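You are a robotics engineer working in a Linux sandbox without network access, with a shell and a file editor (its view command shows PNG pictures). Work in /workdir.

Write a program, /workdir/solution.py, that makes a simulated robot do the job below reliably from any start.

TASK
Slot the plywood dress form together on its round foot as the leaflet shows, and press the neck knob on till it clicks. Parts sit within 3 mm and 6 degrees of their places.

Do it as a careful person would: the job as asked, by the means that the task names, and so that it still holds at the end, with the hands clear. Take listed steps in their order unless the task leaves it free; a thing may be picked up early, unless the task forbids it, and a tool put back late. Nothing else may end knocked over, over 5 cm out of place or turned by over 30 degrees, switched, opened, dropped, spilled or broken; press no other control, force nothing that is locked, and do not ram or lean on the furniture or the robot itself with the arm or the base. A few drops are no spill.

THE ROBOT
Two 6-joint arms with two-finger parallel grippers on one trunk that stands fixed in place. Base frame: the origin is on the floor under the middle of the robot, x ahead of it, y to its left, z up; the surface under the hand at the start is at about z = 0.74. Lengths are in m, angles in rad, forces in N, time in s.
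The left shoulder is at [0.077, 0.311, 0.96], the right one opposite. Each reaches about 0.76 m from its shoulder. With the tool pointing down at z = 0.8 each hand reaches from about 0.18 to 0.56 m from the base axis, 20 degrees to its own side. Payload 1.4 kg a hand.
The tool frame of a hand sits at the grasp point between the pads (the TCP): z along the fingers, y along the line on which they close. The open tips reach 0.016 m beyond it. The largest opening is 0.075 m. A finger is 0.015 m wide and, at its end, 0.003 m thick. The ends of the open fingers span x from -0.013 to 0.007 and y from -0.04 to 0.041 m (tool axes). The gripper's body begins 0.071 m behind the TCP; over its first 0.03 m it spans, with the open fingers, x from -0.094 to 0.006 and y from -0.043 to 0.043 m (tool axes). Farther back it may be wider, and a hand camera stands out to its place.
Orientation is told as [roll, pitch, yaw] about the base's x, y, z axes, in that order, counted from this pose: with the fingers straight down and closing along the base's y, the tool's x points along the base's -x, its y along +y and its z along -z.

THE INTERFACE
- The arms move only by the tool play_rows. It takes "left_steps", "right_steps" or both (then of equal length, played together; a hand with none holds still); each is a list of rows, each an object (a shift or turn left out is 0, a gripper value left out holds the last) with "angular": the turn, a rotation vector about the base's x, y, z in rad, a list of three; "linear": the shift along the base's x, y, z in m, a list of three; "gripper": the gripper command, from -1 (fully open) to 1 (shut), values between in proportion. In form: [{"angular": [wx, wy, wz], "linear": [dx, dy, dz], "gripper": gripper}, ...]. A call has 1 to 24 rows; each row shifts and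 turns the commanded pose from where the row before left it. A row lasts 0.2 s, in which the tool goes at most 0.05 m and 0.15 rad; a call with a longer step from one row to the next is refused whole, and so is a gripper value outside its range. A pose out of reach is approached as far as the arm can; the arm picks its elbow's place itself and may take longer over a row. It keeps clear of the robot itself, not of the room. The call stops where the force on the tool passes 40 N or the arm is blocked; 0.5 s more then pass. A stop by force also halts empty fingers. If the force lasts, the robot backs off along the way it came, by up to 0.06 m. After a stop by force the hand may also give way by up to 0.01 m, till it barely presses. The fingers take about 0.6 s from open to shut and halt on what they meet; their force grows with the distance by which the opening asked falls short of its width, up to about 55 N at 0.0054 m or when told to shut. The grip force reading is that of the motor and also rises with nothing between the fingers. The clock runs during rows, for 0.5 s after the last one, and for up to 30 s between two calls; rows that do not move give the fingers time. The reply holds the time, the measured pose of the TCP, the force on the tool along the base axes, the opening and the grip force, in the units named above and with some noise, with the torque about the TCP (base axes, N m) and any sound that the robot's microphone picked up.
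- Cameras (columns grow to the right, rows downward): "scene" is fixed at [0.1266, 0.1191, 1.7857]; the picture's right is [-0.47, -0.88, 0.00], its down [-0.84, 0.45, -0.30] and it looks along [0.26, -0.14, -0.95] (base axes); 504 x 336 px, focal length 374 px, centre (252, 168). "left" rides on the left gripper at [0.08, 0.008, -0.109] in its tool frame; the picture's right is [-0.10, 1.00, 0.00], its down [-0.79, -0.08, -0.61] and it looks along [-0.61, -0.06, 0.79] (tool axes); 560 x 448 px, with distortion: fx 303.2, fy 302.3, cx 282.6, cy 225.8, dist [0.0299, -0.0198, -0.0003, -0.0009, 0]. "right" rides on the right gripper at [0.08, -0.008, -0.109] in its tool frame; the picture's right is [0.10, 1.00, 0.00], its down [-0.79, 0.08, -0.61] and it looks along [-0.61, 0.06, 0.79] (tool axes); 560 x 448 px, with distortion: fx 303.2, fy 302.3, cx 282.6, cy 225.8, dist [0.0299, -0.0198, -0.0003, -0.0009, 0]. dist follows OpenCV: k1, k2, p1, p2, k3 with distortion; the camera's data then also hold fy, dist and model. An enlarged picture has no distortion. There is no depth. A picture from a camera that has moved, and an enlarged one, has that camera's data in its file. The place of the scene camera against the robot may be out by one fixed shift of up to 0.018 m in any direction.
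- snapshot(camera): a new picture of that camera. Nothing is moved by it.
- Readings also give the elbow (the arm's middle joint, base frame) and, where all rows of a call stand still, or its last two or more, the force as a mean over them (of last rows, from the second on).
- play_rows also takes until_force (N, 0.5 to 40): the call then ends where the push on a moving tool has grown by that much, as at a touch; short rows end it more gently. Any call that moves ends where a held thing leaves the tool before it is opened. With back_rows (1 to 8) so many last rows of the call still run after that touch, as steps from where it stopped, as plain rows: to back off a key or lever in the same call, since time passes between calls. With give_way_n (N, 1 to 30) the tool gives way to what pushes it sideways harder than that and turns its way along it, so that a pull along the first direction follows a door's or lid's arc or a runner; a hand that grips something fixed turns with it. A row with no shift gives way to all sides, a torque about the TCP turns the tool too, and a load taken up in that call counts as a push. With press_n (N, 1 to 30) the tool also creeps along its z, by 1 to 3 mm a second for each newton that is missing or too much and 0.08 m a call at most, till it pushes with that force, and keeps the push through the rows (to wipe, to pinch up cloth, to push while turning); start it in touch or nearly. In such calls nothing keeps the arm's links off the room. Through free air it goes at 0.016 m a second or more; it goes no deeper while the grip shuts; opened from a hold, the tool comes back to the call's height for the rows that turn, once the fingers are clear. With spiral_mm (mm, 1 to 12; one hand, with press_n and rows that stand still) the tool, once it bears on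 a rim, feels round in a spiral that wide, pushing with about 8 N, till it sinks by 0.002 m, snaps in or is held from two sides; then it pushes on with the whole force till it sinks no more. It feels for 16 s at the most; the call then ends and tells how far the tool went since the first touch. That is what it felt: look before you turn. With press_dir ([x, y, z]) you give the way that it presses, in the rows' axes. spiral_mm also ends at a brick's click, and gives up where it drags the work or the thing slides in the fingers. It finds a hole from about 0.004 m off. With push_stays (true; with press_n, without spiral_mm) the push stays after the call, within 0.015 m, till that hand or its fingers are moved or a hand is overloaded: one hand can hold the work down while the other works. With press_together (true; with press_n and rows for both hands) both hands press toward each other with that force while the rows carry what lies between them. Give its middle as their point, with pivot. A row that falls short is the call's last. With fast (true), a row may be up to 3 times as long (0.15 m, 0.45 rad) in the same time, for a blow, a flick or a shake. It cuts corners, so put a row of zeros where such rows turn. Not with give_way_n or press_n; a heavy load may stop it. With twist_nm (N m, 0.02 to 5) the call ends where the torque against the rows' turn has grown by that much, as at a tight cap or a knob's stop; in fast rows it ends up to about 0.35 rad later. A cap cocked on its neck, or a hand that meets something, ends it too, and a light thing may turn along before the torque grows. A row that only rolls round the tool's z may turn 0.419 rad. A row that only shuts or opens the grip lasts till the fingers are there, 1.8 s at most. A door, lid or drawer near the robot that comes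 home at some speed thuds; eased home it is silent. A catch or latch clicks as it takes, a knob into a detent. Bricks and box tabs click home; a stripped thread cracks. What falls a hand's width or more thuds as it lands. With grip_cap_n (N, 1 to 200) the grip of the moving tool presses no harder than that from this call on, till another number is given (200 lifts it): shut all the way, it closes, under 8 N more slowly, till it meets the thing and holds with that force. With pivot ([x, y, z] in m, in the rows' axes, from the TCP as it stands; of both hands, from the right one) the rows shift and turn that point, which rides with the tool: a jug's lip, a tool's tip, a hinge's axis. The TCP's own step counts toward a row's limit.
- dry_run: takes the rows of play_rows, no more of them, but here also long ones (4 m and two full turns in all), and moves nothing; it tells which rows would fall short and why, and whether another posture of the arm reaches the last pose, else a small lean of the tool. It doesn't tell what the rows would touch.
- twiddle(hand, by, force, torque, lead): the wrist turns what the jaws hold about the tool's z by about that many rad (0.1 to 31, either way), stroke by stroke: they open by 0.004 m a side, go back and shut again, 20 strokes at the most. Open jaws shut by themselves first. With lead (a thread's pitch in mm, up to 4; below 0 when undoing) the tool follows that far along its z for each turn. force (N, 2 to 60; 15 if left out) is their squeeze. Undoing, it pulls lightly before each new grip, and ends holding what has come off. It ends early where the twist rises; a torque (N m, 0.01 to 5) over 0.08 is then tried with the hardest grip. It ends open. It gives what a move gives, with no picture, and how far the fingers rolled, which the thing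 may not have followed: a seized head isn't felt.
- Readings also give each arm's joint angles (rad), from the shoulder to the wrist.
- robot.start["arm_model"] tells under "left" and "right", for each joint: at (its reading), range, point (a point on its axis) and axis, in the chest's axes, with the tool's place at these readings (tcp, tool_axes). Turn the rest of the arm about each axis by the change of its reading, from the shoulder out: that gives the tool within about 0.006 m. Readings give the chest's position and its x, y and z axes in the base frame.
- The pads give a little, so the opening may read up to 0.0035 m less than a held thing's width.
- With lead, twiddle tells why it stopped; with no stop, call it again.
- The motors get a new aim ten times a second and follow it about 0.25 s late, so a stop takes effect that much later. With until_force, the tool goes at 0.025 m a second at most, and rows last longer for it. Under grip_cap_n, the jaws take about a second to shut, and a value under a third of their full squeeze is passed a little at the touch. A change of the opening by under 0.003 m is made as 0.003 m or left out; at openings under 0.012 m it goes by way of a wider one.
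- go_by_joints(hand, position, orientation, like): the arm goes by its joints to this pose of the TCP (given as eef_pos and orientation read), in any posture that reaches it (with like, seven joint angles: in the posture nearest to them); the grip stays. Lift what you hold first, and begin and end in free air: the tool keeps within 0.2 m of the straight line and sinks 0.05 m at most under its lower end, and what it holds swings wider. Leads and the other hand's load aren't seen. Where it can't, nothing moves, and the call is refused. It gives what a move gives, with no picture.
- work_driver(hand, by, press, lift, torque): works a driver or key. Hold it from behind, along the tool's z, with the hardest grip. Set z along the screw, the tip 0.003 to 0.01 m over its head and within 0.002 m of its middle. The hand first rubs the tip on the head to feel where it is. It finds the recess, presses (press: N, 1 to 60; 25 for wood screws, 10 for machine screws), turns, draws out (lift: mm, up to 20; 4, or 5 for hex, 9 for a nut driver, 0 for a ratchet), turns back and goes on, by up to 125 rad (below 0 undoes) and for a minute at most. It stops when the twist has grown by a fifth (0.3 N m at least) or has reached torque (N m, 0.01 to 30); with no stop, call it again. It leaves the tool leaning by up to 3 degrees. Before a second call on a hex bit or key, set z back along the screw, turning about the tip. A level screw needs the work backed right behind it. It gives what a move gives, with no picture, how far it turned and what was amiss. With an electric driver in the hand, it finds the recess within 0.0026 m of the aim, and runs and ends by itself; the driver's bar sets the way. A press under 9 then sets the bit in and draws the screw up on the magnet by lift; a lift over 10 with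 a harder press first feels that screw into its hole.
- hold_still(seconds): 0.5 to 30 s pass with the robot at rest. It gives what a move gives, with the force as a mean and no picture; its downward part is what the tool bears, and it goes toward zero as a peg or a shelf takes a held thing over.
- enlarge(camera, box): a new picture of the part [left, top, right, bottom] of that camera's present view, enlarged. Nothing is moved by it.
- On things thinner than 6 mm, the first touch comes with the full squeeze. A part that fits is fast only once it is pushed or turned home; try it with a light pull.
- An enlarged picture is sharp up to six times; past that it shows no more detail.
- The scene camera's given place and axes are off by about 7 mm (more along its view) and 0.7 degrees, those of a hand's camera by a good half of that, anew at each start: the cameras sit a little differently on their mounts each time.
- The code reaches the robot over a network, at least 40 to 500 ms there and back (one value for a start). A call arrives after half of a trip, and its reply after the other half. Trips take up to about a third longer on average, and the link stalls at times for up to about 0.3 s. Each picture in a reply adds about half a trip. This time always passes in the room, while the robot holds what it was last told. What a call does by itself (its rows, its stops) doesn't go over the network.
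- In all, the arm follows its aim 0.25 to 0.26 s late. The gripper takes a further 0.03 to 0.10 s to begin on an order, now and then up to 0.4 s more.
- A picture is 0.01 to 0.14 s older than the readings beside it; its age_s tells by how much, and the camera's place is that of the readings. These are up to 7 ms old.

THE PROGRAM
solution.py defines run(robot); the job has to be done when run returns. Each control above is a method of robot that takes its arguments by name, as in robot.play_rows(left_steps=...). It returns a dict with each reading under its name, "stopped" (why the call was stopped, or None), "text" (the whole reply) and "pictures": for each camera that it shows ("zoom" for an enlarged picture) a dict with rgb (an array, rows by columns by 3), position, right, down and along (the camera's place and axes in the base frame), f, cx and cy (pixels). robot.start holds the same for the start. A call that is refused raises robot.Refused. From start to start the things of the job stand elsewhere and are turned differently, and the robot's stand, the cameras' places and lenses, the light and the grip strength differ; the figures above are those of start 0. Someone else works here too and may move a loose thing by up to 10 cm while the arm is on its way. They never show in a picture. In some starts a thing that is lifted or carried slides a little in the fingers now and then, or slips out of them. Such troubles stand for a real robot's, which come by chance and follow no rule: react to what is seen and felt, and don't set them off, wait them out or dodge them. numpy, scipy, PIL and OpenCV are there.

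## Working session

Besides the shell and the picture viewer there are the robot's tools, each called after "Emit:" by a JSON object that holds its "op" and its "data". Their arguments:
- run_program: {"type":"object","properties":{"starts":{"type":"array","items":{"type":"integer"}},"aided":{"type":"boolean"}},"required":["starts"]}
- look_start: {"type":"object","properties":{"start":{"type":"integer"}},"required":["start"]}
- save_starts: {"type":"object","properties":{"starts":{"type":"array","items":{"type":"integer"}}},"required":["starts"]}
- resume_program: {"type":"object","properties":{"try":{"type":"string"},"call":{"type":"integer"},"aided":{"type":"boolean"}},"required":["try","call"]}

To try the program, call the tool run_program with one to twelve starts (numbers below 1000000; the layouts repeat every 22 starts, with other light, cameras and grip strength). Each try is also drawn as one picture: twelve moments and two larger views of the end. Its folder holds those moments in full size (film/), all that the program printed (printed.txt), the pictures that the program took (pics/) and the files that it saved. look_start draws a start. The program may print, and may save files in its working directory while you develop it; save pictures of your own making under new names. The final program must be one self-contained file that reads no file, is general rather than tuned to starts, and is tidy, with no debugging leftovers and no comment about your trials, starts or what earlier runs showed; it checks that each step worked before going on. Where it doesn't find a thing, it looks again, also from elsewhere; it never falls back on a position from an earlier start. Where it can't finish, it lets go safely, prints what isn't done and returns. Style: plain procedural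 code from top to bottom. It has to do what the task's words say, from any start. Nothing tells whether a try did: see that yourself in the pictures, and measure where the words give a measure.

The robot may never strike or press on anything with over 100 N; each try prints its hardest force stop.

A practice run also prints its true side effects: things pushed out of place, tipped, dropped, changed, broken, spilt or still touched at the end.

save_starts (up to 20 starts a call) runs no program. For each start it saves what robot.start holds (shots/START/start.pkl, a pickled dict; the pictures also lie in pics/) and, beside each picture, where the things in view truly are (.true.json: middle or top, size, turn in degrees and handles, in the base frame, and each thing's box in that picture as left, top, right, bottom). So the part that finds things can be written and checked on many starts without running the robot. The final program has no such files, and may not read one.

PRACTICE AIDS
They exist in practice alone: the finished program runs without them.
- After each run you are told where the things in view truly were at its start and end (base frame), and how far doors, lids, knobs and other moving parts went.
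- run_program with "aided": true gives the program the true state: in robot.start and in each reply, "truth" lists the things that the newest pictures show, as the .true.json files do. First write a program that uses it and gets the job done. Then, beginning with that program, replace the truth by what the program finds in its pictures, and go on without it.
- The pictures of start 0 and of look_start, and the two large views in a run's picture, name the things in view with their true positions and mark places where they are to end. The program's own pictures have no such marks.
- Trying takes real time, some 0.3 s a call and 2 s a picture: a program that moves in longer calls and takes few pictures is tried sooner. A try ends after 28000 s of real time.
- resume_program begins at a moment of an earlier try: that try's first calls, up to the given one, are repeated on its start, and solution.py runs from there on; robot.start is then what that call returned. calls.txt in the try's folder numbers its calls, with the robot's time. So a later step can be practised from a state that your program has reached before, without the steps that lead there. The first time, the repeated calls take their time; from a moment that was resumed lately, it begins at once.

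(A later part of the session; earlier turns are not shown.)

View /workdir/pics/all0.png

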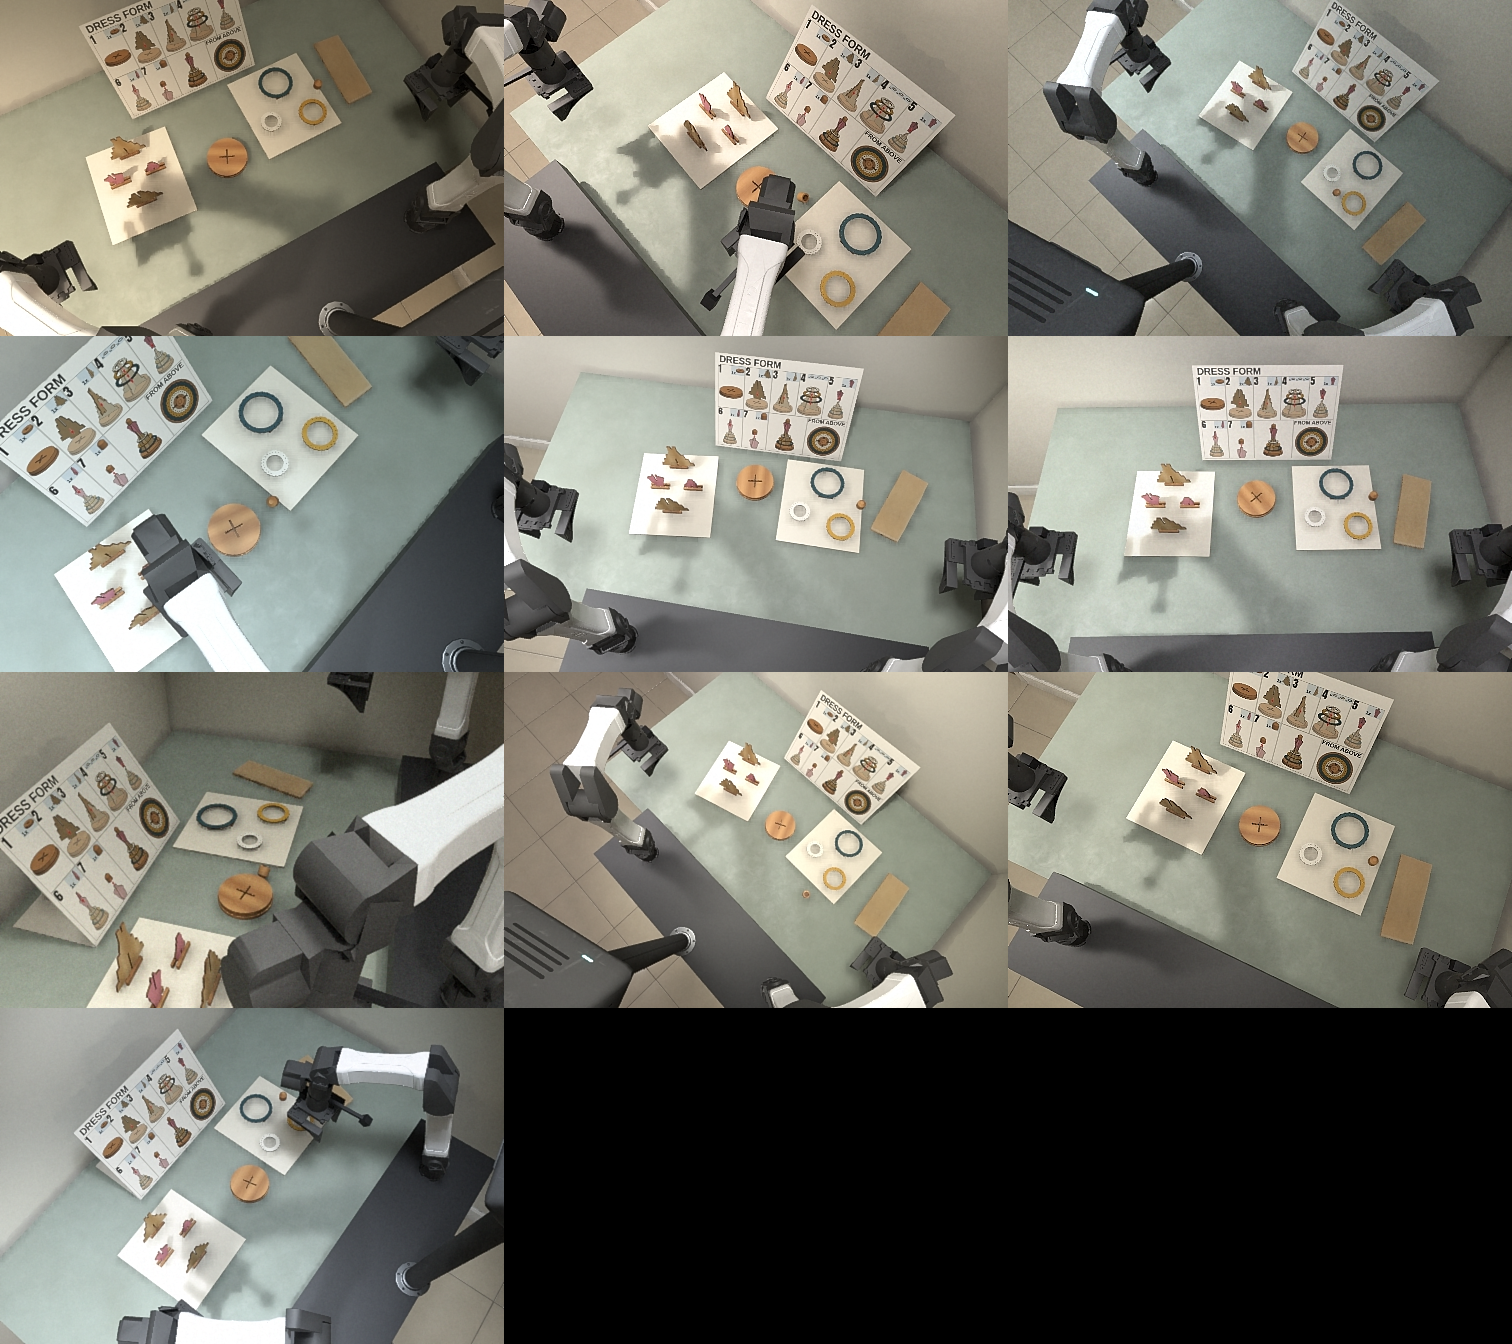

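View /workdir/pics/all1.png

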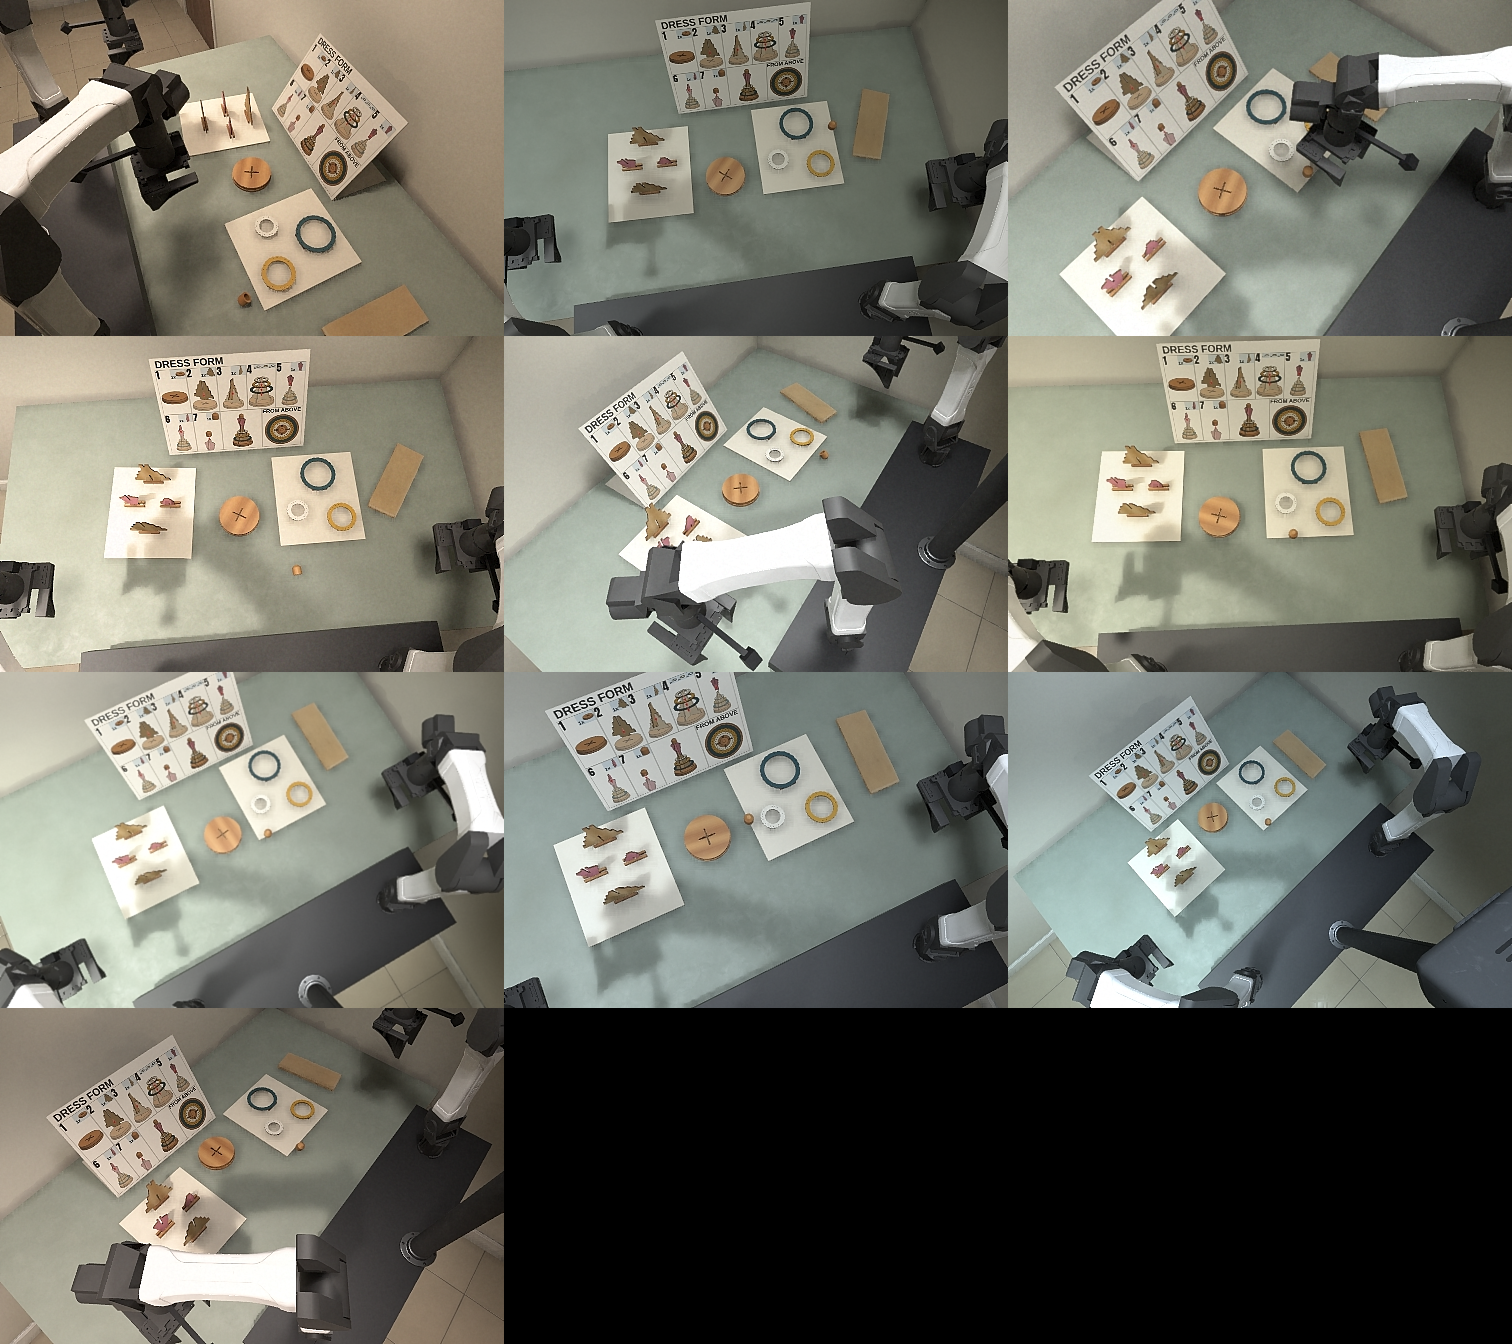

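```bash
cd /workdir; python3 -c "
import json
for s in range(20):
    t=json.load(open(f'/workdir/shots/{s}/pics/000_scene.true.json'))
    for x in t['things']:
        if 'knob' in x['name']: print(s,x)
        elif x['tilt']!=0: print(s,x)
"; cat > solution.py <<'EOF'
import numpy as np
def run(robot):
    tr = robot.start["truth"]
    print(tr)
    p = robot.start["pictures"]["scene"]
    for t in tr:
        if 'knob' in t['name']:
            d = np.array(t['centre'])-p['position']
            u = p['cx']+p['f']*d@p['right']/(d@p['along']); v = p['cy']+p['f']*d@p['down']/(d@p['along'])
            robot.enlarge(camera="scene", box=[int(u-21),int(v-14),int(u+21),int(v+14)])
EOF
```

```text
0 {'name': 'neck knob', 'centre': [0.547, -0.323, 0.761], 'size': [0.026, 0.026, 0.027], 'yaw': -170.0, 'tilt': 0, 'foot_top_z': [0.748, 0.775], 'box': [313, 79, 322, 90]}
1 {'name': 'neck knob', 'centre': [0.564, -0.043, 0.753], 'size': [0.026, 0.026, 0.027], 'yaw': 168.0, 'tilt': 138, 'foot_top_z': [0.731, 0.775], 'box': [293, 192, 305, 203]}
2 {'name': 'neck knob', 'centre': [0.465, -0.198, 0.761], 'size': [0.026, 0.026, 0.027], 'yaw': -95.0, 'tilt': 0, 'foot_top_z': [0.748, 0.775], 'box': [324, 189, 333, 196]}
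3 {'name': 'neck knob', 'centre': [0.444, -0.017, 0.757], 'size': [0.026, 0.026, 0.027], 'yaw': 72.0, 'tilt': 23, 'foot_top_z': [0.739, 0.776], 'box': [266, 160, 279, 171]}
4 {'name': 'neck knob', 'centre': [0.551, -0.274, 0.761], 'size': [0.026, 0.026, 0.027], 'yaw': 84.0, 'tilt': 0, 'foot_top_z': [0.748, 0.775], 'box': [352, 164, 362, 174]}
5 {'name': 'neck knob', 'centre': [0.566, -0.375, 0.761], 'size': [0.026, 0.026, 0.027], 'yaw': -32.0, 'tilt': 0, 'foot_top_z': [0.748, 0.775], 'box': [360, 155, 370, 165]}
6 {'name': 'neck knob', 'centre': [0.441, 0.007, 0.753], 'size': [0.026, 0.026, 0.027], 'yaw': 156.0, 'tilt': 138, 'foot_top_z': [0.733, 0.773], 'box': [257, 193, 271, 207]}
7 {'name': 'neck knob', 'centre': [0.363, -0.184, 0.753], 'size': [0.026, 0.026, 0.027], 'yaw': 105.0, 'tilt': 180, 'foot_top_z': [0.74, 0.767], 'box': [298, 219, 306, 226]}
8 {'name': 'neck knob', 'centre': [0.554, -0.306, 0.761], 'size': [0.026, 0.026, 0.027], 'yaw': 139.0, 'tilt': 0, 'foot_top_z': [0.748, 0.775], 'box': [360, 184, 371, 194]}
9 {'name': 'neck knob', 'centre': [0.571, -0.312, 0.761], 'size': [0.026, 0.026, 0.027], 'yaw': -125.0, 'tilt': 0, 'foot_top_z': [0.748, 0.775], 'box': [279, 84, 287, 93]}
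10 {'name': 'neck knob', 'centre': [0.362, -0.289, 0.753], 'size': [0.026, 0.026, 0.027], 'yaw': -15.0, 'tilt': 138, 'foot_top_z': [0.733, 0.773], 'box': [238, 292, 251, 306]}
11 {'name': 'neck knob', 'centre': [0.588, -0.327, 0.761], 'size': [0.026, 0.026, 0.027], 'yaw': -84.0, 'tilt': 0, 'foot_top_z': [0.748, 0.775], 'box': [324, 121, 333, 130]}
12 {'name': 'neck knob', 'centre': [0.413, -0.135, 0.761], 'size': [0.026, 0.026, 0.027], 'yaw': 79.0, 'tilt': 0, 'foot_top_z': [0.748, 0.775], 'box': [294, 165, 305, 178]}
13 {'name': 'neck knob', 'centre': [0.327, -0.117, 0.753], 'size': [0.026, 0.026, 0.027], 'yaw': -85.0, 'tilt': 90, 'foot_top_z': [0.738, 0.768], 'box': [292, 229, 302, 239]}
14 {'name': 'neck knob', 'centre': [0.361, -0.235, 0.753], 'size': [0.026, 0.026, 0.027], 'yaw': -76.0, 'tilt': 138, 'foot_top_z': [0.733, 0.773], 'box': [315, 114, 325, 123]}
15 {'name': 'neck knob', 'centre': [0.408, -0.055, 0.761], 'size': [0.026, 0.026, 0.027], 'yaw': 2.0, 'tilt': 0, 'foot_top_z': [0.748, 0.775], 'box': [280, 193, 290, 203]}
16 {'name': 'neck knob', 'centre': [0.405, -0.114, 0.761], 'size': [0.026, 0.026, 0.027], 'yaw': 19.0, 'tilt': 0, 'foot_top_z': [0.748, 0.775], 'box': [264, 157, 272, 166]}
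17 {'name': 'neck knob', 'centre': [0.52, -0.081, 0.761], 'size': [0.026, 0.026, 0.027], 'yaw': -91.0, 'tilt': 0, 'foot_top_z': [0.748, 0.775], 'box': [240, 141, 250, 153]}
18 {'name': 'neck knob', 'centre': [0.411, -0.115, 0.761], 'size': [0.026, 0.026, 0.027], 'yaw': -156.0, 'tilt': 0, 'foot_top_z': [0.748, 0.775], 'box': [257, 146, 263, 154]}
19 {'name': 'neck knob', 'centre': [0.386, -0.134, 0.757], 'size': [0.026, 0.026, 0.027], 'yaw': 8.0, 'tilt': 22, 'foot_top_z': [0.739, 0.775], 'box': [295, 134, 305, 143]}
```

Emit:
{"op": "run_program", "data": {"starts": [1,3,10,13,19], "aided": true}}

```text
start 1: the program ran to its end; ended at 0 s after 1 calls; force stops 0; side effects: none; picture: runs/003_start1/film.png
truly, at the start (base frame, m): weighted round foot middle [0.498, 0.056, 0.751], turned 1.0 degrees; short skirt panel middle [0.47, 0.281, 0.799], turned -93.0 degrees; tall skirt panel middle [0.625, 0.272, 0.811], turned -93.0 degrees; wide bodice panel middle [0.553, 0.327, 0.792], turned -93.0 degrees; narrow bodice panel middle [0.547, 0.225, 0.78], turned -93.0 degrees; large hoop middle [0.6, -0.214, 0.758], turned -91.0 degrees; middle hoop middle [0.459, -0.264, 0.758], turned -91.0 degrees; small hoop middle [0.491, -0.137, 0.758], turned -91.0 degrees; neck knob middle [0.564, -0.043, 0.753], turned 168.0 degrees; dress hoop board middle [0.53, -0.203, 0.748], turned -91.0 degrees; dress panel board middle [0.53, 0.278, 0.75], turned -93.0 degrees
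truly, at the end (base frame, m): weighted round foot middle [0.498, 0.056, 0.751], turned 1.0 degrees; short skirt panel middle [0.47, 0.281, 0.799], turned -93.0 degrees; tall skirt panel middle [0.625, 0.272, 0.811], turned -93.0 degrees; wide bodice panel middle [0.553, 0.327, 0.792], turned -93.0 degrees; narrow bodice panel middle [0.547, 0.225, 0.78], turned -93.0 degrees; large hoop middle [0.6, -0.214, 0.758], turned -91.0 degrees; middle hoop middle [0.459, -0.264, 0.758], turned -91.0 degrees; small hoop middle [0.491, -0.137, 0.758], turned -91.0 degrees; neck knob middle [0.564, -0.043, 0.753], turned 168.0 degrees; dress hoop board middle [0.53, -0.203, 0.748], turned -91.0 degrees; dress panel board middle [0.53, 0.278, 0.75], turned -93.0 degrees
[{'name': 'weighted round foot', 'centre': [0.498, 0.056, 0.751], 'size': [0.12, 0.12, 0.022], 'yaw': 1.0, 'tilt': 0, 'foot_top_z': [0.74, 0.762]}, {'name': 'short skirt panel', 'centre': [0.47, 0.281, 0.799], 'size': [0.106, 0.004, 0.102], 'yaw': -93.0, 'tilt': 0, 'foot_top_z': [0.748, 0.85]}, {'name': 'tall skirt panel', 'centre': [0.625, 0.272, 0.811], 'size': [0.106, 0.004, 0.126], 'yaw': -93.0, 'tilt': 0, 'foot_top_z': [0.748, 0.874]}, {'name': 'wide bodice panel', 'centre': [0.553, 0.327, 0.792], 'size': [0.054, 0.004, 0.088], 'yaw': -93.0, 'tilt': 0, 'foot_top_z': [0.748, 0.836]}, {'name': 'narrow bodice panel', 'centre': [0.547, 0.225, 0.78], 'size': [0.039, 0.004, 0.064], 'yaw': -93.0, 'tilt': 0, 'foot_top_z': [0.748, 0.812]}, {'name': 'large hoop', 'centre': [0.6, -0.214, 0.758], 'size': [0.108, 0.108, 0.004], 'yaw': -91.0, 'tilt': 0, 'foot_top_z': [0.756, 0.76]}, {'name': 'middle hoop', 'centre': [0.459, -0.264, 0.758], 'size': [0.086, 0.086, 0.004], 'yaw': -91.0, 'tilt': 0, 'foot_top_z': [0.756, 0.76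]}, {'name': 'small hoop', 'centre': [0.491, -0.137, 0.758], 'size': [0.064, 0.064, 0.004], 'yaw': -91.0, 'tilt': 0, 'foot_top_z': [0.756, 0.76]}, {'name': 'neck knob', 'centre': [0.564, -0.043, 0.753], 'size': [0.026, 0.026, 0.027], 'yaw': 168.0, 'tilt': 138, 'foot_top_z': [0.731, 0.775]}, {'name': 'dress hoop board', 'centre': [0.53, -0.203, 0.748], 'size': [0.25, 0.28, 0.016], 'yaw': -91.0, 'tilt': 0, 'foot_top_z': [0.74, 0.756]}, {'name': 'dress panel board', 'centre': [0.53, 0.278, 0.75], 'size': [0.25, 0.28, 0.02], 'yaw': -93.0, 'tilt': 0, 'foot_top_z': [0.74, 0.76]}]

start 3: the program ran to its end; ended at 0 s after 1 calls; force stops 0; side effects: none; picture: runs/003_start3/film.png
truly, at the start (base frame, m): weighted round foot middle [0.466, 0.088, 0.751], turned 70.0 degrees; short skirt panel middle [0.474, 0.344, 0.799], turned -101.0 degrees; tall skirt panel middle [0.626, 0.313, 0.811], turned -101.0 degrees; wide bodice panel middle [0.562, 0.377, 0.792], turned -101.0 degrees; narrow bodice panel middle [0.542, 0.278, 0.78], turned -101.0 degrees; large hoop middle [0.61, -0.165, 0.758], turned -90.0 degrees; middle hoop middle [0.47, -0.217, 0.758], turned -90.0 degrees; small hoop middle [0.5, -0.09, 0.758], turned -90.0 degrees; neck knob middle [0.444, -0.017, 0.757], turned 72.0 degrees; dress panel board middle [0.532, 0.332, 0.75], turned -101.0 degrees; cardboard base middle [0.578, -0.386, 0.745], turned 81.0 degrees; dress hoop board middle [0.54, -0.155, 0.748], turned -90.0 degrees
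truly, at the end (base frame, m): weighted round foot middle [0.466, 0.088, 0.751], turned 70.0 degrees; short skirt panel middle [0.474, 0.344, 0.799], turned -101.0 degrees; tall skirt panel middle [0.626, 0.313, 0.811], turned -101.0 degrees; wide bodice panel middle [0.562, 0.377, 0.792], turned -101.0 degrees; narrow bodice panel middle [0.542, 0.278, 0.78], turned -101.0 degrees; large hoop middle [0.61, -0.165, 0.758], turned -90.0 degrees; middle hoop middle [0.47, -0.217, 0.758], turned -90.0 degrees; small hoop middle [0.5, -0.09, 0.758], turned -90.0 degrees; neck knob middle [0.444, -0.017, 0.757], turned 72.0 degrees; dress panel board middle [0.532, 0.332, 0.75], turned -101.0 degrees; cardboard base middle [0.578, -0.386, 0.745], turned 81.0 degrees; dress hoop board middle [0.54, -0.155, 0.748], turned -90.0 degrees
[{'name': 'weighted round foot', 'centre': [0.466, 0.088, 0.751], 'size': [0.12, 0.12, 0.022], 'yaw': 70.0, 'tilt': 0, 'foot_top_z': [0.74, 0.762]}, {'name': 'short skirt panel', 'centre': [0.474, 0.344, 0.799], 'size': [0.106, 0.004, 0.102], 'yaw': -101.0, 'tilt': 0, 'foot_top_z': [0.748, 0.85]}, {'name': 'tall skirt panel', 'centre': [0.626, 0.313, 0.811], 'size': [0.106, 0.004, 0.126], 'yaw': -101.0, 'tilt': 0, 'foot_top_z': [0.748, 0.874]}, {'name': 'wide bodice panel', 'centre': [0.562, 0.377, 0.792], 'size': [0.054, 0.004, 0.088], 'yaw': -101.0, 'tilt': 0, 'foot_top_z': [0.748, 0.836]}, {'name': 'narrow bodice panel', 'centre': [0.542, 0.278, 0.78], 'size': [0.039, 0.004, 0.064], 'yaw': -101.0, 'tilt': 0, 'foot_top_z': [0.748, 0.812]}, {'name': 'large hoop', 'centre': [0.61, -0.165, 0.758], 'size': [0.108, 0.108, 0.004], 'yaw': -90.0, 'tilt': 0, 'foot_top_z': [0.756, 0.76]}, {'name': 'middle hoop', 'centre': [0.47, -0.217, 0.758], 'size':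 [0.086, 0.086, 0.004], 'yaw': -90.0, 'tilt': 0, 'foot_top_z': [0.756, 0.76]}, {'name': 'small hoop', 'centre': [0.5, -0.09, 0.758], 'size': [0.064, 0.064, 0.004], 'yaw': -90.0, 'tilt': 0, 'foot_top_z': [0.756, 0.76]}, {'name': 'neck knob', 'centre': [0.444, -0.017, 0.757], 'size': [0.026, 0.026, 0.027], 'yaw': 72.0, 'tilt': 23, 'foot_top_z': [0.739, 0.776]}, {'name': 'dress panel board', 'centre': [0.532, 0.332, 0.75], 'size': [0.25, 0.28, 0.02], 'yaw': -101.0, 'tilt': 0, 'foot_top_z': [0.74, 0.76]}, {'name': 'cardboard base', 'centre': [0.578, -0.386, 0.745], 'size': [0.106, 0.238, 0.01], 'yaw': 81.0, 'tilt': 0, 'foot_top_z': [0.74, 0.75]}, {'name': 'dress hoop board', 'centre': [0.54, -0.155, 0.748], 'size': [0.25, 0.28, 0.016], 'yaw': -90.0, 'tilt': 0, 'foot_top_z': [0.74, 0.756]}]

start 10: the program ran to its end; ended at 1 s after 1 calls; force stops 0; side effects: none; picture: runs/003_start10/film.png
truly, at the start (base frame, m): weighted round foot middle [0.531, 0.041, 0.751], turned -117.0 degrees; short skirt panel middle [0.469, 0.301, 0.799], turned -100.0 degrees; tall skirt panel middle [0.622, 0.273, 0.811], turned -100.0 degrees; wide bodice panel middle [0.557, 0.336, 0.792], turned -100.0 degrees; narrow bodice panel middle [0.539, 0.236, 0.78], turned -100.0 degrees; large hoop middle [0.605, -0.212, 0.758], turned -89.0 degrees; middle hoop middle [0.466, -0.266, 0.758], turned -89.0 degrees; small hoop middle [0.494, -0.139, 0.758], turned -89.0 degrees; neck knob middle [0.362, -0.289, 0.753], turned -15.0 degrees; dress panel board middle [0.528, 0.29, 0.75], turned -100.0 degrees; dress hoop board middle [0.535, -0.203, 0.748], turned -89.0 degrees
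truly, at the end (base frame, m): weighted round foot middle [0.531, 0.041, 0.751], turned -117.0 degrees; short skirt panel middle [0.469, 0.301, 0.799], turned -100.0 degrees; tall skirt panel middle [0.622, 0.273, 0.811], turned -100.0 degrees; wide bodice panel middle [0.557, 0.336, 0.792], turned -100.0 degrees; narrow bodice panel middle [0.539, 0.236, 0.78], turned -100.0 degrees; large hoop middle [0.605, -0.212, 0.758], turned -89.0 degrees; middle hoop middle [0.466, -0.266, 0.758], turned -89.0 degrees; small hoop middle [0.494, -0.139, 0.758], turned -89.0 degrees; neck knob middle [0.362, -0.289, 0.753], turned -15.0 degrees; dress panel board middle [0.528, 0.29, 0.75], turned -100.0 degrees; dress hoop board middle [0.535, -0.203, 0.748], turned -89.0 degrees
[{'name': 'weighted round foot', 'centre': [0.531, 0.041, 0.751], 'size': [0.12, 0.12, 0.022], 'yaw': -117.0, 'tilt': 0, 'foot_top_z': [0.74, 0.762]}, {'name': 'short skirt panel', 'centre': [0.469, 0.301, 0.799], 'size': [0.106, 0.004, 0.102], 'yaw': -100.0, 'tilt': 0, 'foot_top_z': [0.748, 0.85]}, {'name': 'tall skirt panel', 'centre': [0.622, 0.273, 0.811], 'size': [0.106, 0.004, 0.126], 'yaw': -100.0, 'tilt': 0, 'foot_top_z': [0.748, 0.874]}, {'name': 'wide bodice panel', 'centre': [0.557, 0.336, 0.792], 'size': [0.054, 0.004, 0.088], 'yaw': -100.0, 'tilt': 0, 'foot_top_z': [0.748, 0.836]}, {'name': 'narrow bodice panel', 'centre': [0.539, 0.236, 0.78], 'size': [0.039, 0.004, 0.064], 'yaw': -100.0, 'tilt': 0, 'foot_top_z': [0.748, 0.812]}, {'name': 'large hoop', 'centre': [0.605, -0.212, 0.758], 'size': [0.108, 0.108, 0.004], 'yaw': -89.0, 'tilt': 0, 'foot_top_z': [0.756, 0.76]}, {'name': 'middle hoop', 'centre': [0.466, -0.266, 0.758], 'size': [0.086, 0.086, 0.004], 'yaw': -89.0, 'tilt': 0, 'foot_top_z':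 [0.756, 0.76]}, {'name': 'small hoop', 'centre': [0.494, -0.139, 0.758], 'size': [0.064, 0.064, 0.004], 'yaw': -89.0, 'tilt': 0, 'foot_top_z': [0.756, 0.76]}, {'name': 'neck knob', 'centre': [0.362, -0.289, 0.753], 'size': [0.026, 0.026, 0.027], 'yaw': -15.0, 'tilt': 138, 'foot_top_z': [0.733, 0.773]}, {'name': 'dress panel board', 'centre': [0.528, 0.29, 0.75], 'size': [0.25, 0.28, 0.02], 'yaw': -100.0, 'tilt': 0, 'foot_top_z': [0.74, 0.76]}, {'name': 'dress hoop board', 'centre': [0.535, -0.203, 0.748], 'size': [0.25, 0.28, 0.016], 'yaw': -89.0, 'tilt': 0, 'foot_top_z': [0.74, 0.756]}]

start 13: the program ran to its end; ended at 0 s after 1 calls; force stops 0; side effects: none; picture: runs/003_start13/film.png
truly, at the start (base frame, m): weighted round foot middle [0.498, 0.033, 0.751], turned -30.0 degrees; short skirt panel middle [0.474, 0.296, 0.799], turned -95.0 degrees; tall skirt panel middle [0.629, 0.283, 0.811], turned -95.0 degrees; wide bodice panel middle [0.558, 0.339, 0.792], turned -95.0 degrees; narrow bodice panel middle [0.55, 0.238, 0.78], turned -95.0 degrees; large hoop middle [0.61, -0.215, 0.758], turned -90.0 degrees; middle hoop middle [0.47, -0.267, 0.758], turned -90.0 degrees; small hoop middle [0.5, -0.14, 0.758], turned -90.0 degrees; neck knob middle [0.327, -0.117, 0.753], turned -85.0 degrees; cardboard base middle [0.576, -0.457, 0.745], turned 61.0 degrees; dress hoop board middle [0.54, -0.205, 0.748], turned -90.0 degrees; dress panel board middle [0.534, 0.291, 0.75], turned -95.0 degrees
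truly, at the end (base frame, m): weighted round foot middle [0.498, 0.033, 0.751], turned -30.0 degrees; short skirt panel middle [0.474, 0.296, 0.799], turned -95.0 degrees; tall skirt panel middle [0.629, 0.283, 0.811], turned -95.0 degrees; wide bodice panel middle [0.558, 0.339, 0.792], turned -95.0 degrees; narrow bodice panel middle [0.55, 0.238, 0.78], turned -95.0 degrees; large hoop middle [0.61, -0.215, 0.758], turned -90.0 degrees; middle hoop middle [0.47, -0.267, 0.758], turned -90.0 degrees; small hoop middle [0.5, -0.14, 0.758], turned -90.0 degrees; neck knob middle [0.327, -0.117, 0.753], turned -85.0 degrees; cardboard base middle [0.576, -0.457, 0.745], turned 61.0 degrees; dress hoop board middle [0.54, -0.205, 0.748], turned -90.0 degrees; dress panel board middle [0.534, 0.291, 0.75], turned -95.0 degrees
[{'name': 'weighted round foot', 'centre': [0.498, 0.033, 0.751], 'size': [0.12, 0.12, 0.022], 'yaw': -30.0, 'tilt': 0, 'foot_top_z': [0.74, 0.762]}, {'name': 'short skirt panel', 'centre': [0.474, 0.296, 0.799], 'size': [0.106, 0.004, 0.102], 'yaw': -95.0, 'tilt': 0, 'foot_top_z': [0.748, 0.85]}, {'name': 'tall skirt panel', 'centre': [0.629, 0.283, 0.811], 'size': [0.106, 0.004, 0.126], 'yaw': -95.0, 'tilt': 0, 'foot_top_z': [0.748, 0.874]}, {'name': 'wide bodice panel', 'centre': [0.558, 0.339, 0.792], 'size': [0.054, 0.004, 0.088], 'yaw': -95.0, 'tilt': 0, 'foot_top_z': [0.748, 0.836]}, {'name': 'narrow bodice panel', 'centre': [0.55, 0.238, 0.78], 'size': [0.039, 0.004, 0.064], 'yaw': -95.0, 'tilt': 0, 'foot_top_z': [0.748, 0.812]}, {'name': 'large hoop', 'centre': [0.61, -0.215, 0.758], 'size': [0.108, 0.108, 0.004], 'yaw': -90.0, 'tilt': 0, 'foot_top_z': [0.756, 0.76]}, {'name': 'middle hoop', 'centre': [0.47, -0.267, 0.758], 'size': [0.086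, 0.086, 0.004], 'yaw': -90.0, 'tilt': 0, 'foot_top_z': [0.756, 0.76]}, {'name': 'small hoop', 'centre': [0.5, -0.14, 0.758], 'size': [0.064, 0.064, 0.004], 'yaw': -90.0, 'tilt': 0, 'foot_top_z': [0.756, 0.76]}, {'name': 'neck knob', 'centre': [0.327, -0.117, 0.753], 'size': [0.026, 0.026, 0.027], 'yaw': -85.0, 'tilt': 90, 'foot_top_z': [0.738, 0.768]}, {'name': 'cardboard base', 'centre': [0.576, -0.457, 0.745], 'size': [0.106, 0.238, 0.01], 'yaw': 61.0, 'tilt': 0, 'foot_top_z': [0.74, 0.75]}, {'name': 'dress hoop board', 'centre': [0.54, -0.205, 0.748], 'size': [0.25, 0.28, 0.016], 'yaw': -90.0, 'tilt': 0, 'foot_top_z': [0.74, 0.756]}, {'name': 'dress panel board', 'centre': [0.534, 0.291, 0.75], 'size': [0.25, 0.28, 0.02], 'yaw': -95.0, 'tilt': 0, 'foot_top_z': [0.74, 0.76]}]

start 19: the program ran to its end; ended at 0 s after 1 calls; force stops 0; side effects: none; picture: runs/003_start19/film.png
truly, at the start (base frame, m): weighted round foot middle [0.586, 0.057, 0.751], turned 4.0 degrees; short skirt panel middle [0.446, 0.296, 0.799], turned -90.0 degrees; tall skirt panel middle [0.601, 0.295, 0.811], turned -90.0 degrees; wide bodice panel middle [0.526, 0.345, 0.792], turned -90.0 degrees; narrow bodice panel middle [0.525, 0.244, 0.78], turned -90.0 degrees; large hoop middle [0.61, -0.215, 0.758], turned -90.0 degrees; middle hoop middle [0.47, -0.267, 0.758], turned -90.0 degrees; small hoop middle [0.5, -0.14, 0.758], turned -90.0 degrees; neck knob middle [0.386, -0.134, 0.757], turned 8.0 degrees; cardboard base middle [0.562, -0.449, 0.745], turned 102.0 degrees; dress panel board middle [0.506, 0.295, 0.75], turned -90.0 degrees; dress hoop board middle [0.54, -0.205, 0.748], turned -90.0 degrees
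truly, at the end (base frame, m): weighted round foot middle [0.586, 0.057, 0.751], turned 4.0 degrees; short skirt panel middle [0.446, 0.296, 0.799], turned -90.0 degrees; tall skirt panel middle [0.601, 0.295, 0.811], turned -90.0 degrees; wide bodice panel middle [0.526, 0.345, 0.792], turned -90.0 degrees; narrow bodice panel middle [0.525, 0.244, 0.78], turned -90.0 degrees; large hoop middle [0.61, -0.215, 0.758], turned -90.0 degrees; middle hoop middle [0.47, -0.267, 0.758], turned -90.0 degrees; small hoop middle [0.5, -0.14, 0.758], turned -90.0 degrees; neck knob middle [0.386, -0.134, 0.757], turned 8.0 degrees; cardboard base middle [0.562, -0.449, 0.745], turned 102.0 degrees; dress panel board middle [0.506, 0.295, 0.75], turned -90.0 degrees; dress hoop board middle [0.54, -0.205, 0.748], turned -90.0 degrees
[{'name': 'weighted round foot', 'centre': [0.586, 0.057, 0.751], 'size': [0.12, 0.12, 0.022], 'yaw': 4.0, 'tilt': 0, 'foot_top_z': [0.74, 0.762]}, {'name': 'short skirt panel', 'centre': [0.446, 0.296, 0.799], 'size': [0.106, 0.004, 0.102], 'yaw': -90.0, 'tilt': 0, 'foot_top_z': [0.748, 0.85]}, {'name': 'tall skirt panel', 'centre': [0.601, 0.295, 0.811], 'size': [0.106, 0.004, 0.126], 'yaw': -90.0, 'tilt': 0, 'foot_top_z': [0.748, 0.874]}, {'name': 'wide bodice panel', 'centre': [0.526, 0.345, 0.792], 'size': [0.054, 0.004, 0.088], 'yaw': -90.0, 'tilt': 0, 'foot_top_z': [0.748, 0.836]}, {'name': 'narrow bodice panel', 'centre': [0.525, 0.244, 0.78], 'size': [0.039, 0.004, 0.064], 'yaw': -90.0, 'tilt': 0, 'foot_top_z': [0.748, 0.812]}, {'name': 'large hoop', 'centre': [0.61, -0.215, 0.758], 'size': [0.108, 0.108, 0.004], 'yaw': -90.0, 'tilt': 0, 'foot_top_z': [0.756, 0.76]}, {'name': 'middle hoop', 'centre': [0.47, -0.267, 0.758], 'size': [0.086,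 0.086, 0.004], 'yaw': -90.0, 'tilt': 0, 'foot_top_z': [0.756, 0.76]}, {'name': 'small hoop', 'centre': [0.5, -0.14, 0.758], 'size': [0.064, 0.064, 0.004], 'yaw': -90.0, 'tilt': 0, 'foot_top_z': [0.756, 0.76]}, {'name': 'neck knob', 'centre': [0.386, -0.134, 0.757], 'size': [0.026, 0.026, 0.027], 'yaw': 8.0, 'tilt': 22, 'foot_top_z': [0.739, 0.775]}, {'name': 'cardboard base', 'centre': [0.562, -0.449, 0.745], 'size': [0.106, 0.238, 0.01], 'yaw': 102.0, 'tilt': 0, 'foot_top_z': [0.74, 0.75]}, {'name': 'dress panel board', 'centre': [0.506, 0.295, 0.75], 'size': [0.25, 0.28, 0.02], 'yaw': -90.0, 'tilt': 0, 'foot_top_z': [0.74, 0.76]}, {'name': 'dress hoop board', 'centre': [0.54, -0.205, 0.748], 'size': [0.25, 0.28, 0.016], 'yaw': -90.0, 'tilt': 0, 'foot_top_z': [0.74, 0.756]}]
```

```bash
cd /workdir; python3 -c "
from PIL import Image
import glob
fs=[f'runs/003_start{s}/pics/001_zoom.png' for s in (1,3,10,13,19)]
W=Image.new('RGB',(504*3,336*2))
for i,f in enumerate(fs): W.paste(Image.open(f),((i%3)*504,(i//3)*336))
W.save('pics/a.png')
"
```

```text
(no output)
```

View /workdir/pics/a.png

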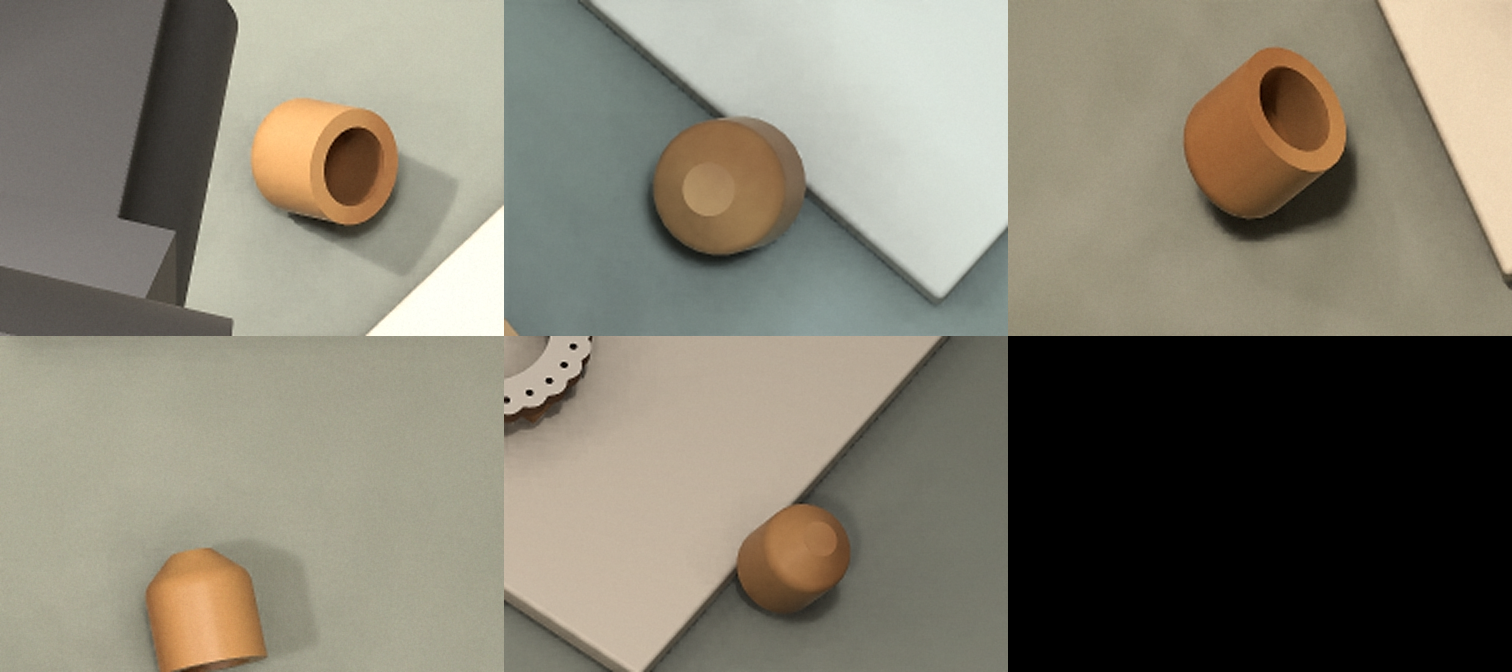

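```bash
mkdir -p /workdir/dev; cd /workdir/dev; cat > k0.py <<'EOF'
import pickle, numpy as np
from scipy.spatial.transform import Rotation as Ro
np.set_printoptions(precision=4, suppress=True)
for s in (0,1,3):
  d=pickle.load(open(f'../shots/{s}/start.pkl','rb'))
  for h in ('left','right'):
    m=d['arm_model'][h]
    at=np.array(m['at']); P=np.array(m['point']); A=np.array(m['axis'])
    # bring to q = (0,0,0,pi/2,0,pi/2,0)
    q=np.array([0,0,0,np.pi/2,0,np.pi/2,0])
    R=np.eye(3); t=np.zeros(3); out=[]
    for i in range(7):
        if i==2: continue
        out.append((R@P[i]+t,R@A[i]))
        r=Ro.from_rotvec(A[i]/np.linalg.norm(A[i])*(q[i]-at[i])).as_matrix()
        t=t+R@(P[i]-r@P[i]); R=R@r
    print(s,h)
    for o in out: print('  ',*o)
    print('  tcp',R@np.array(m['tcp'])+t); print(R@np.array(m['tool_axes']).T)
    T=np.array(m['tool_axes']).T
    print('  ori', Ro.from_matrix(T@np.diag([-1,1,-1])).as_euler('xyz'), d[h+'_orientation'])
EOF
python3 k0.py | head -70
```

```text
0 left
   [ 0.06    0.3    -0.0409] [ 0.  0. -1.]
   [0.0799 0.3    0.    ] [-0.  1.  0.]
   [0.0799 0.3    0.264 ] [-0.  1. -0.]
   [0.325 0.3   0.324] [-0.  1. -0.]
   [0.3989 0.2999 0.3635] [ 0.0001 -0.0001  1.    ]
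   [0.4343 0.3    0.324 ] [-1. -0.  0.]
  tcp [0.5652 0.3    0.28  ]
[[-0.0001 -0.      1.    ]
 [-0.      1.      0.    ]
 [-1.     -0.     -0.    ]]
  ori [ 0.0137 -0.0012  0.0015] [0.014, -0.002, 0.002]
0 right
   [ 0.06   -0.3    -0.0409] [0. 0. 1.]
   [ 0.0799 -0.3     0.    ] [-0.  1.  0.]
   [ 0.08  -0.3    0.264] [-0.  1. -0.]
   [ 0.325  -0.3     0.3239] [-0.  1. -0.]
   [ 0.399  -0.3     0.3634] [-0.0001 -0.     -1.    ]
   [ 0.4343 -0.3     0.324 ] [ 1.     -0.0001 -0.0001]
  tcp [ 0.5653 -0.2999  0.2799]
[[-0.0001  0.0001  1.    ]
 [ 0.0001  1.     -0.0001]
 [-1.      0.0001 -0.0001]]
  ori [-0.0118  0.0041  0.    ] [-0.012, 0.003, 0.0]
1 left
   [ 0.06    0.3    -0.0409] [ 0.  0. -1.]
   [0.08 0.3  0.  ] [-0.0001  1.      0.    ]
   [0.08  0.3   0.264] [-0.0001  1.      0.    ]
   [0.325 0.3   0.324] [-0.0001  1.     -0.    ]
   [0.399  0.3    0.3635] [-0.0001 -0.      1.    ]
   [0.4343 0.3    0.3241] [-1.      0.     -0.0001]
  tcp [0.5653 0.3    0.28  ]
[[ 0.0001  0.      1.    ]
 [ 0.0001  1.     -0.    ]
 [-1.      0.      0.0001]]
  ori [0.0109 0.0026 0.0009] [0.011, 0.003, 0.002]
1 right
   [ 0.06   -0.3    -0.0409] [0. 0. 1.]
   [ 0.08 -0.3  -0.  ] [0. 1. 0.]
   [ 0.08  -0.3    0.264] [ 0.  1. -0.]
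   [ 0.325 -0.3    0.324] [0. 1. 0.]
   [ 0.3989 -0.3     0.3635] [-0.  0. -1.]
   [ 0.4343 -0.3     0.324 ] [ 1.     -0.0001  0.    ]
  tcp [ 0.5653 -0.3     0.28  ]
[[ 0.      0.0001  1.    ]
 [ 0.0001  1.     -0.0001]
 [-1.      0.0001  0.    ]]
  ori [0.0033 0.0031 0.0022] [0.004, 0.003, 0.002]
3 left
   [ 0.06    0.3    -0.0409] [ 0.  0. -1.]
   [ 0.08    0.2999 -0.    ] [0. 1. 0.]
   [0.08  0.3   0.264] [ 0.  1. -0.]
   [0.325 0.3   0.324] [ 0.  1. -0.]
   [0.399  0.3    0.3636] [-0.0002  0.      1.    ]
   [0.4343 0.2999 0.324 ] [-1.      0.     -0.0002]
  tcp [0.5653 0.3    0.2801]
[[ 0.0002  0.      1.    ]
 [-0.0001  1.     -0.    ]
 [-1.     -0.0001  0.0002]]
  ori [ 0.0095 -0.0005  0.0016] [0.009, 0.0, 0.002]
3 right
   [ 0.06   -0.3    -0.0409] [0. 0. 1.]
   [ 0.08 -0.3   0.  ] [0. 1. 0.]
   [ 0.08   -0.2999  0.264 ] [0. 1. 0.]
   [ 0.3249 -0.3     0.324 ] [ 0.  1. -0.]
   [ 0.399  -0.3     0.3636] [-0.  0. -1.]
   [ 0.4343 -0.3     0.3241] [1. 0. 0.]
  tcp [ 0.5653 -0.2999  0.2801]
[[ 0.     -0.      1.    ]
 [ 0.0001  1.      0.    ]
```

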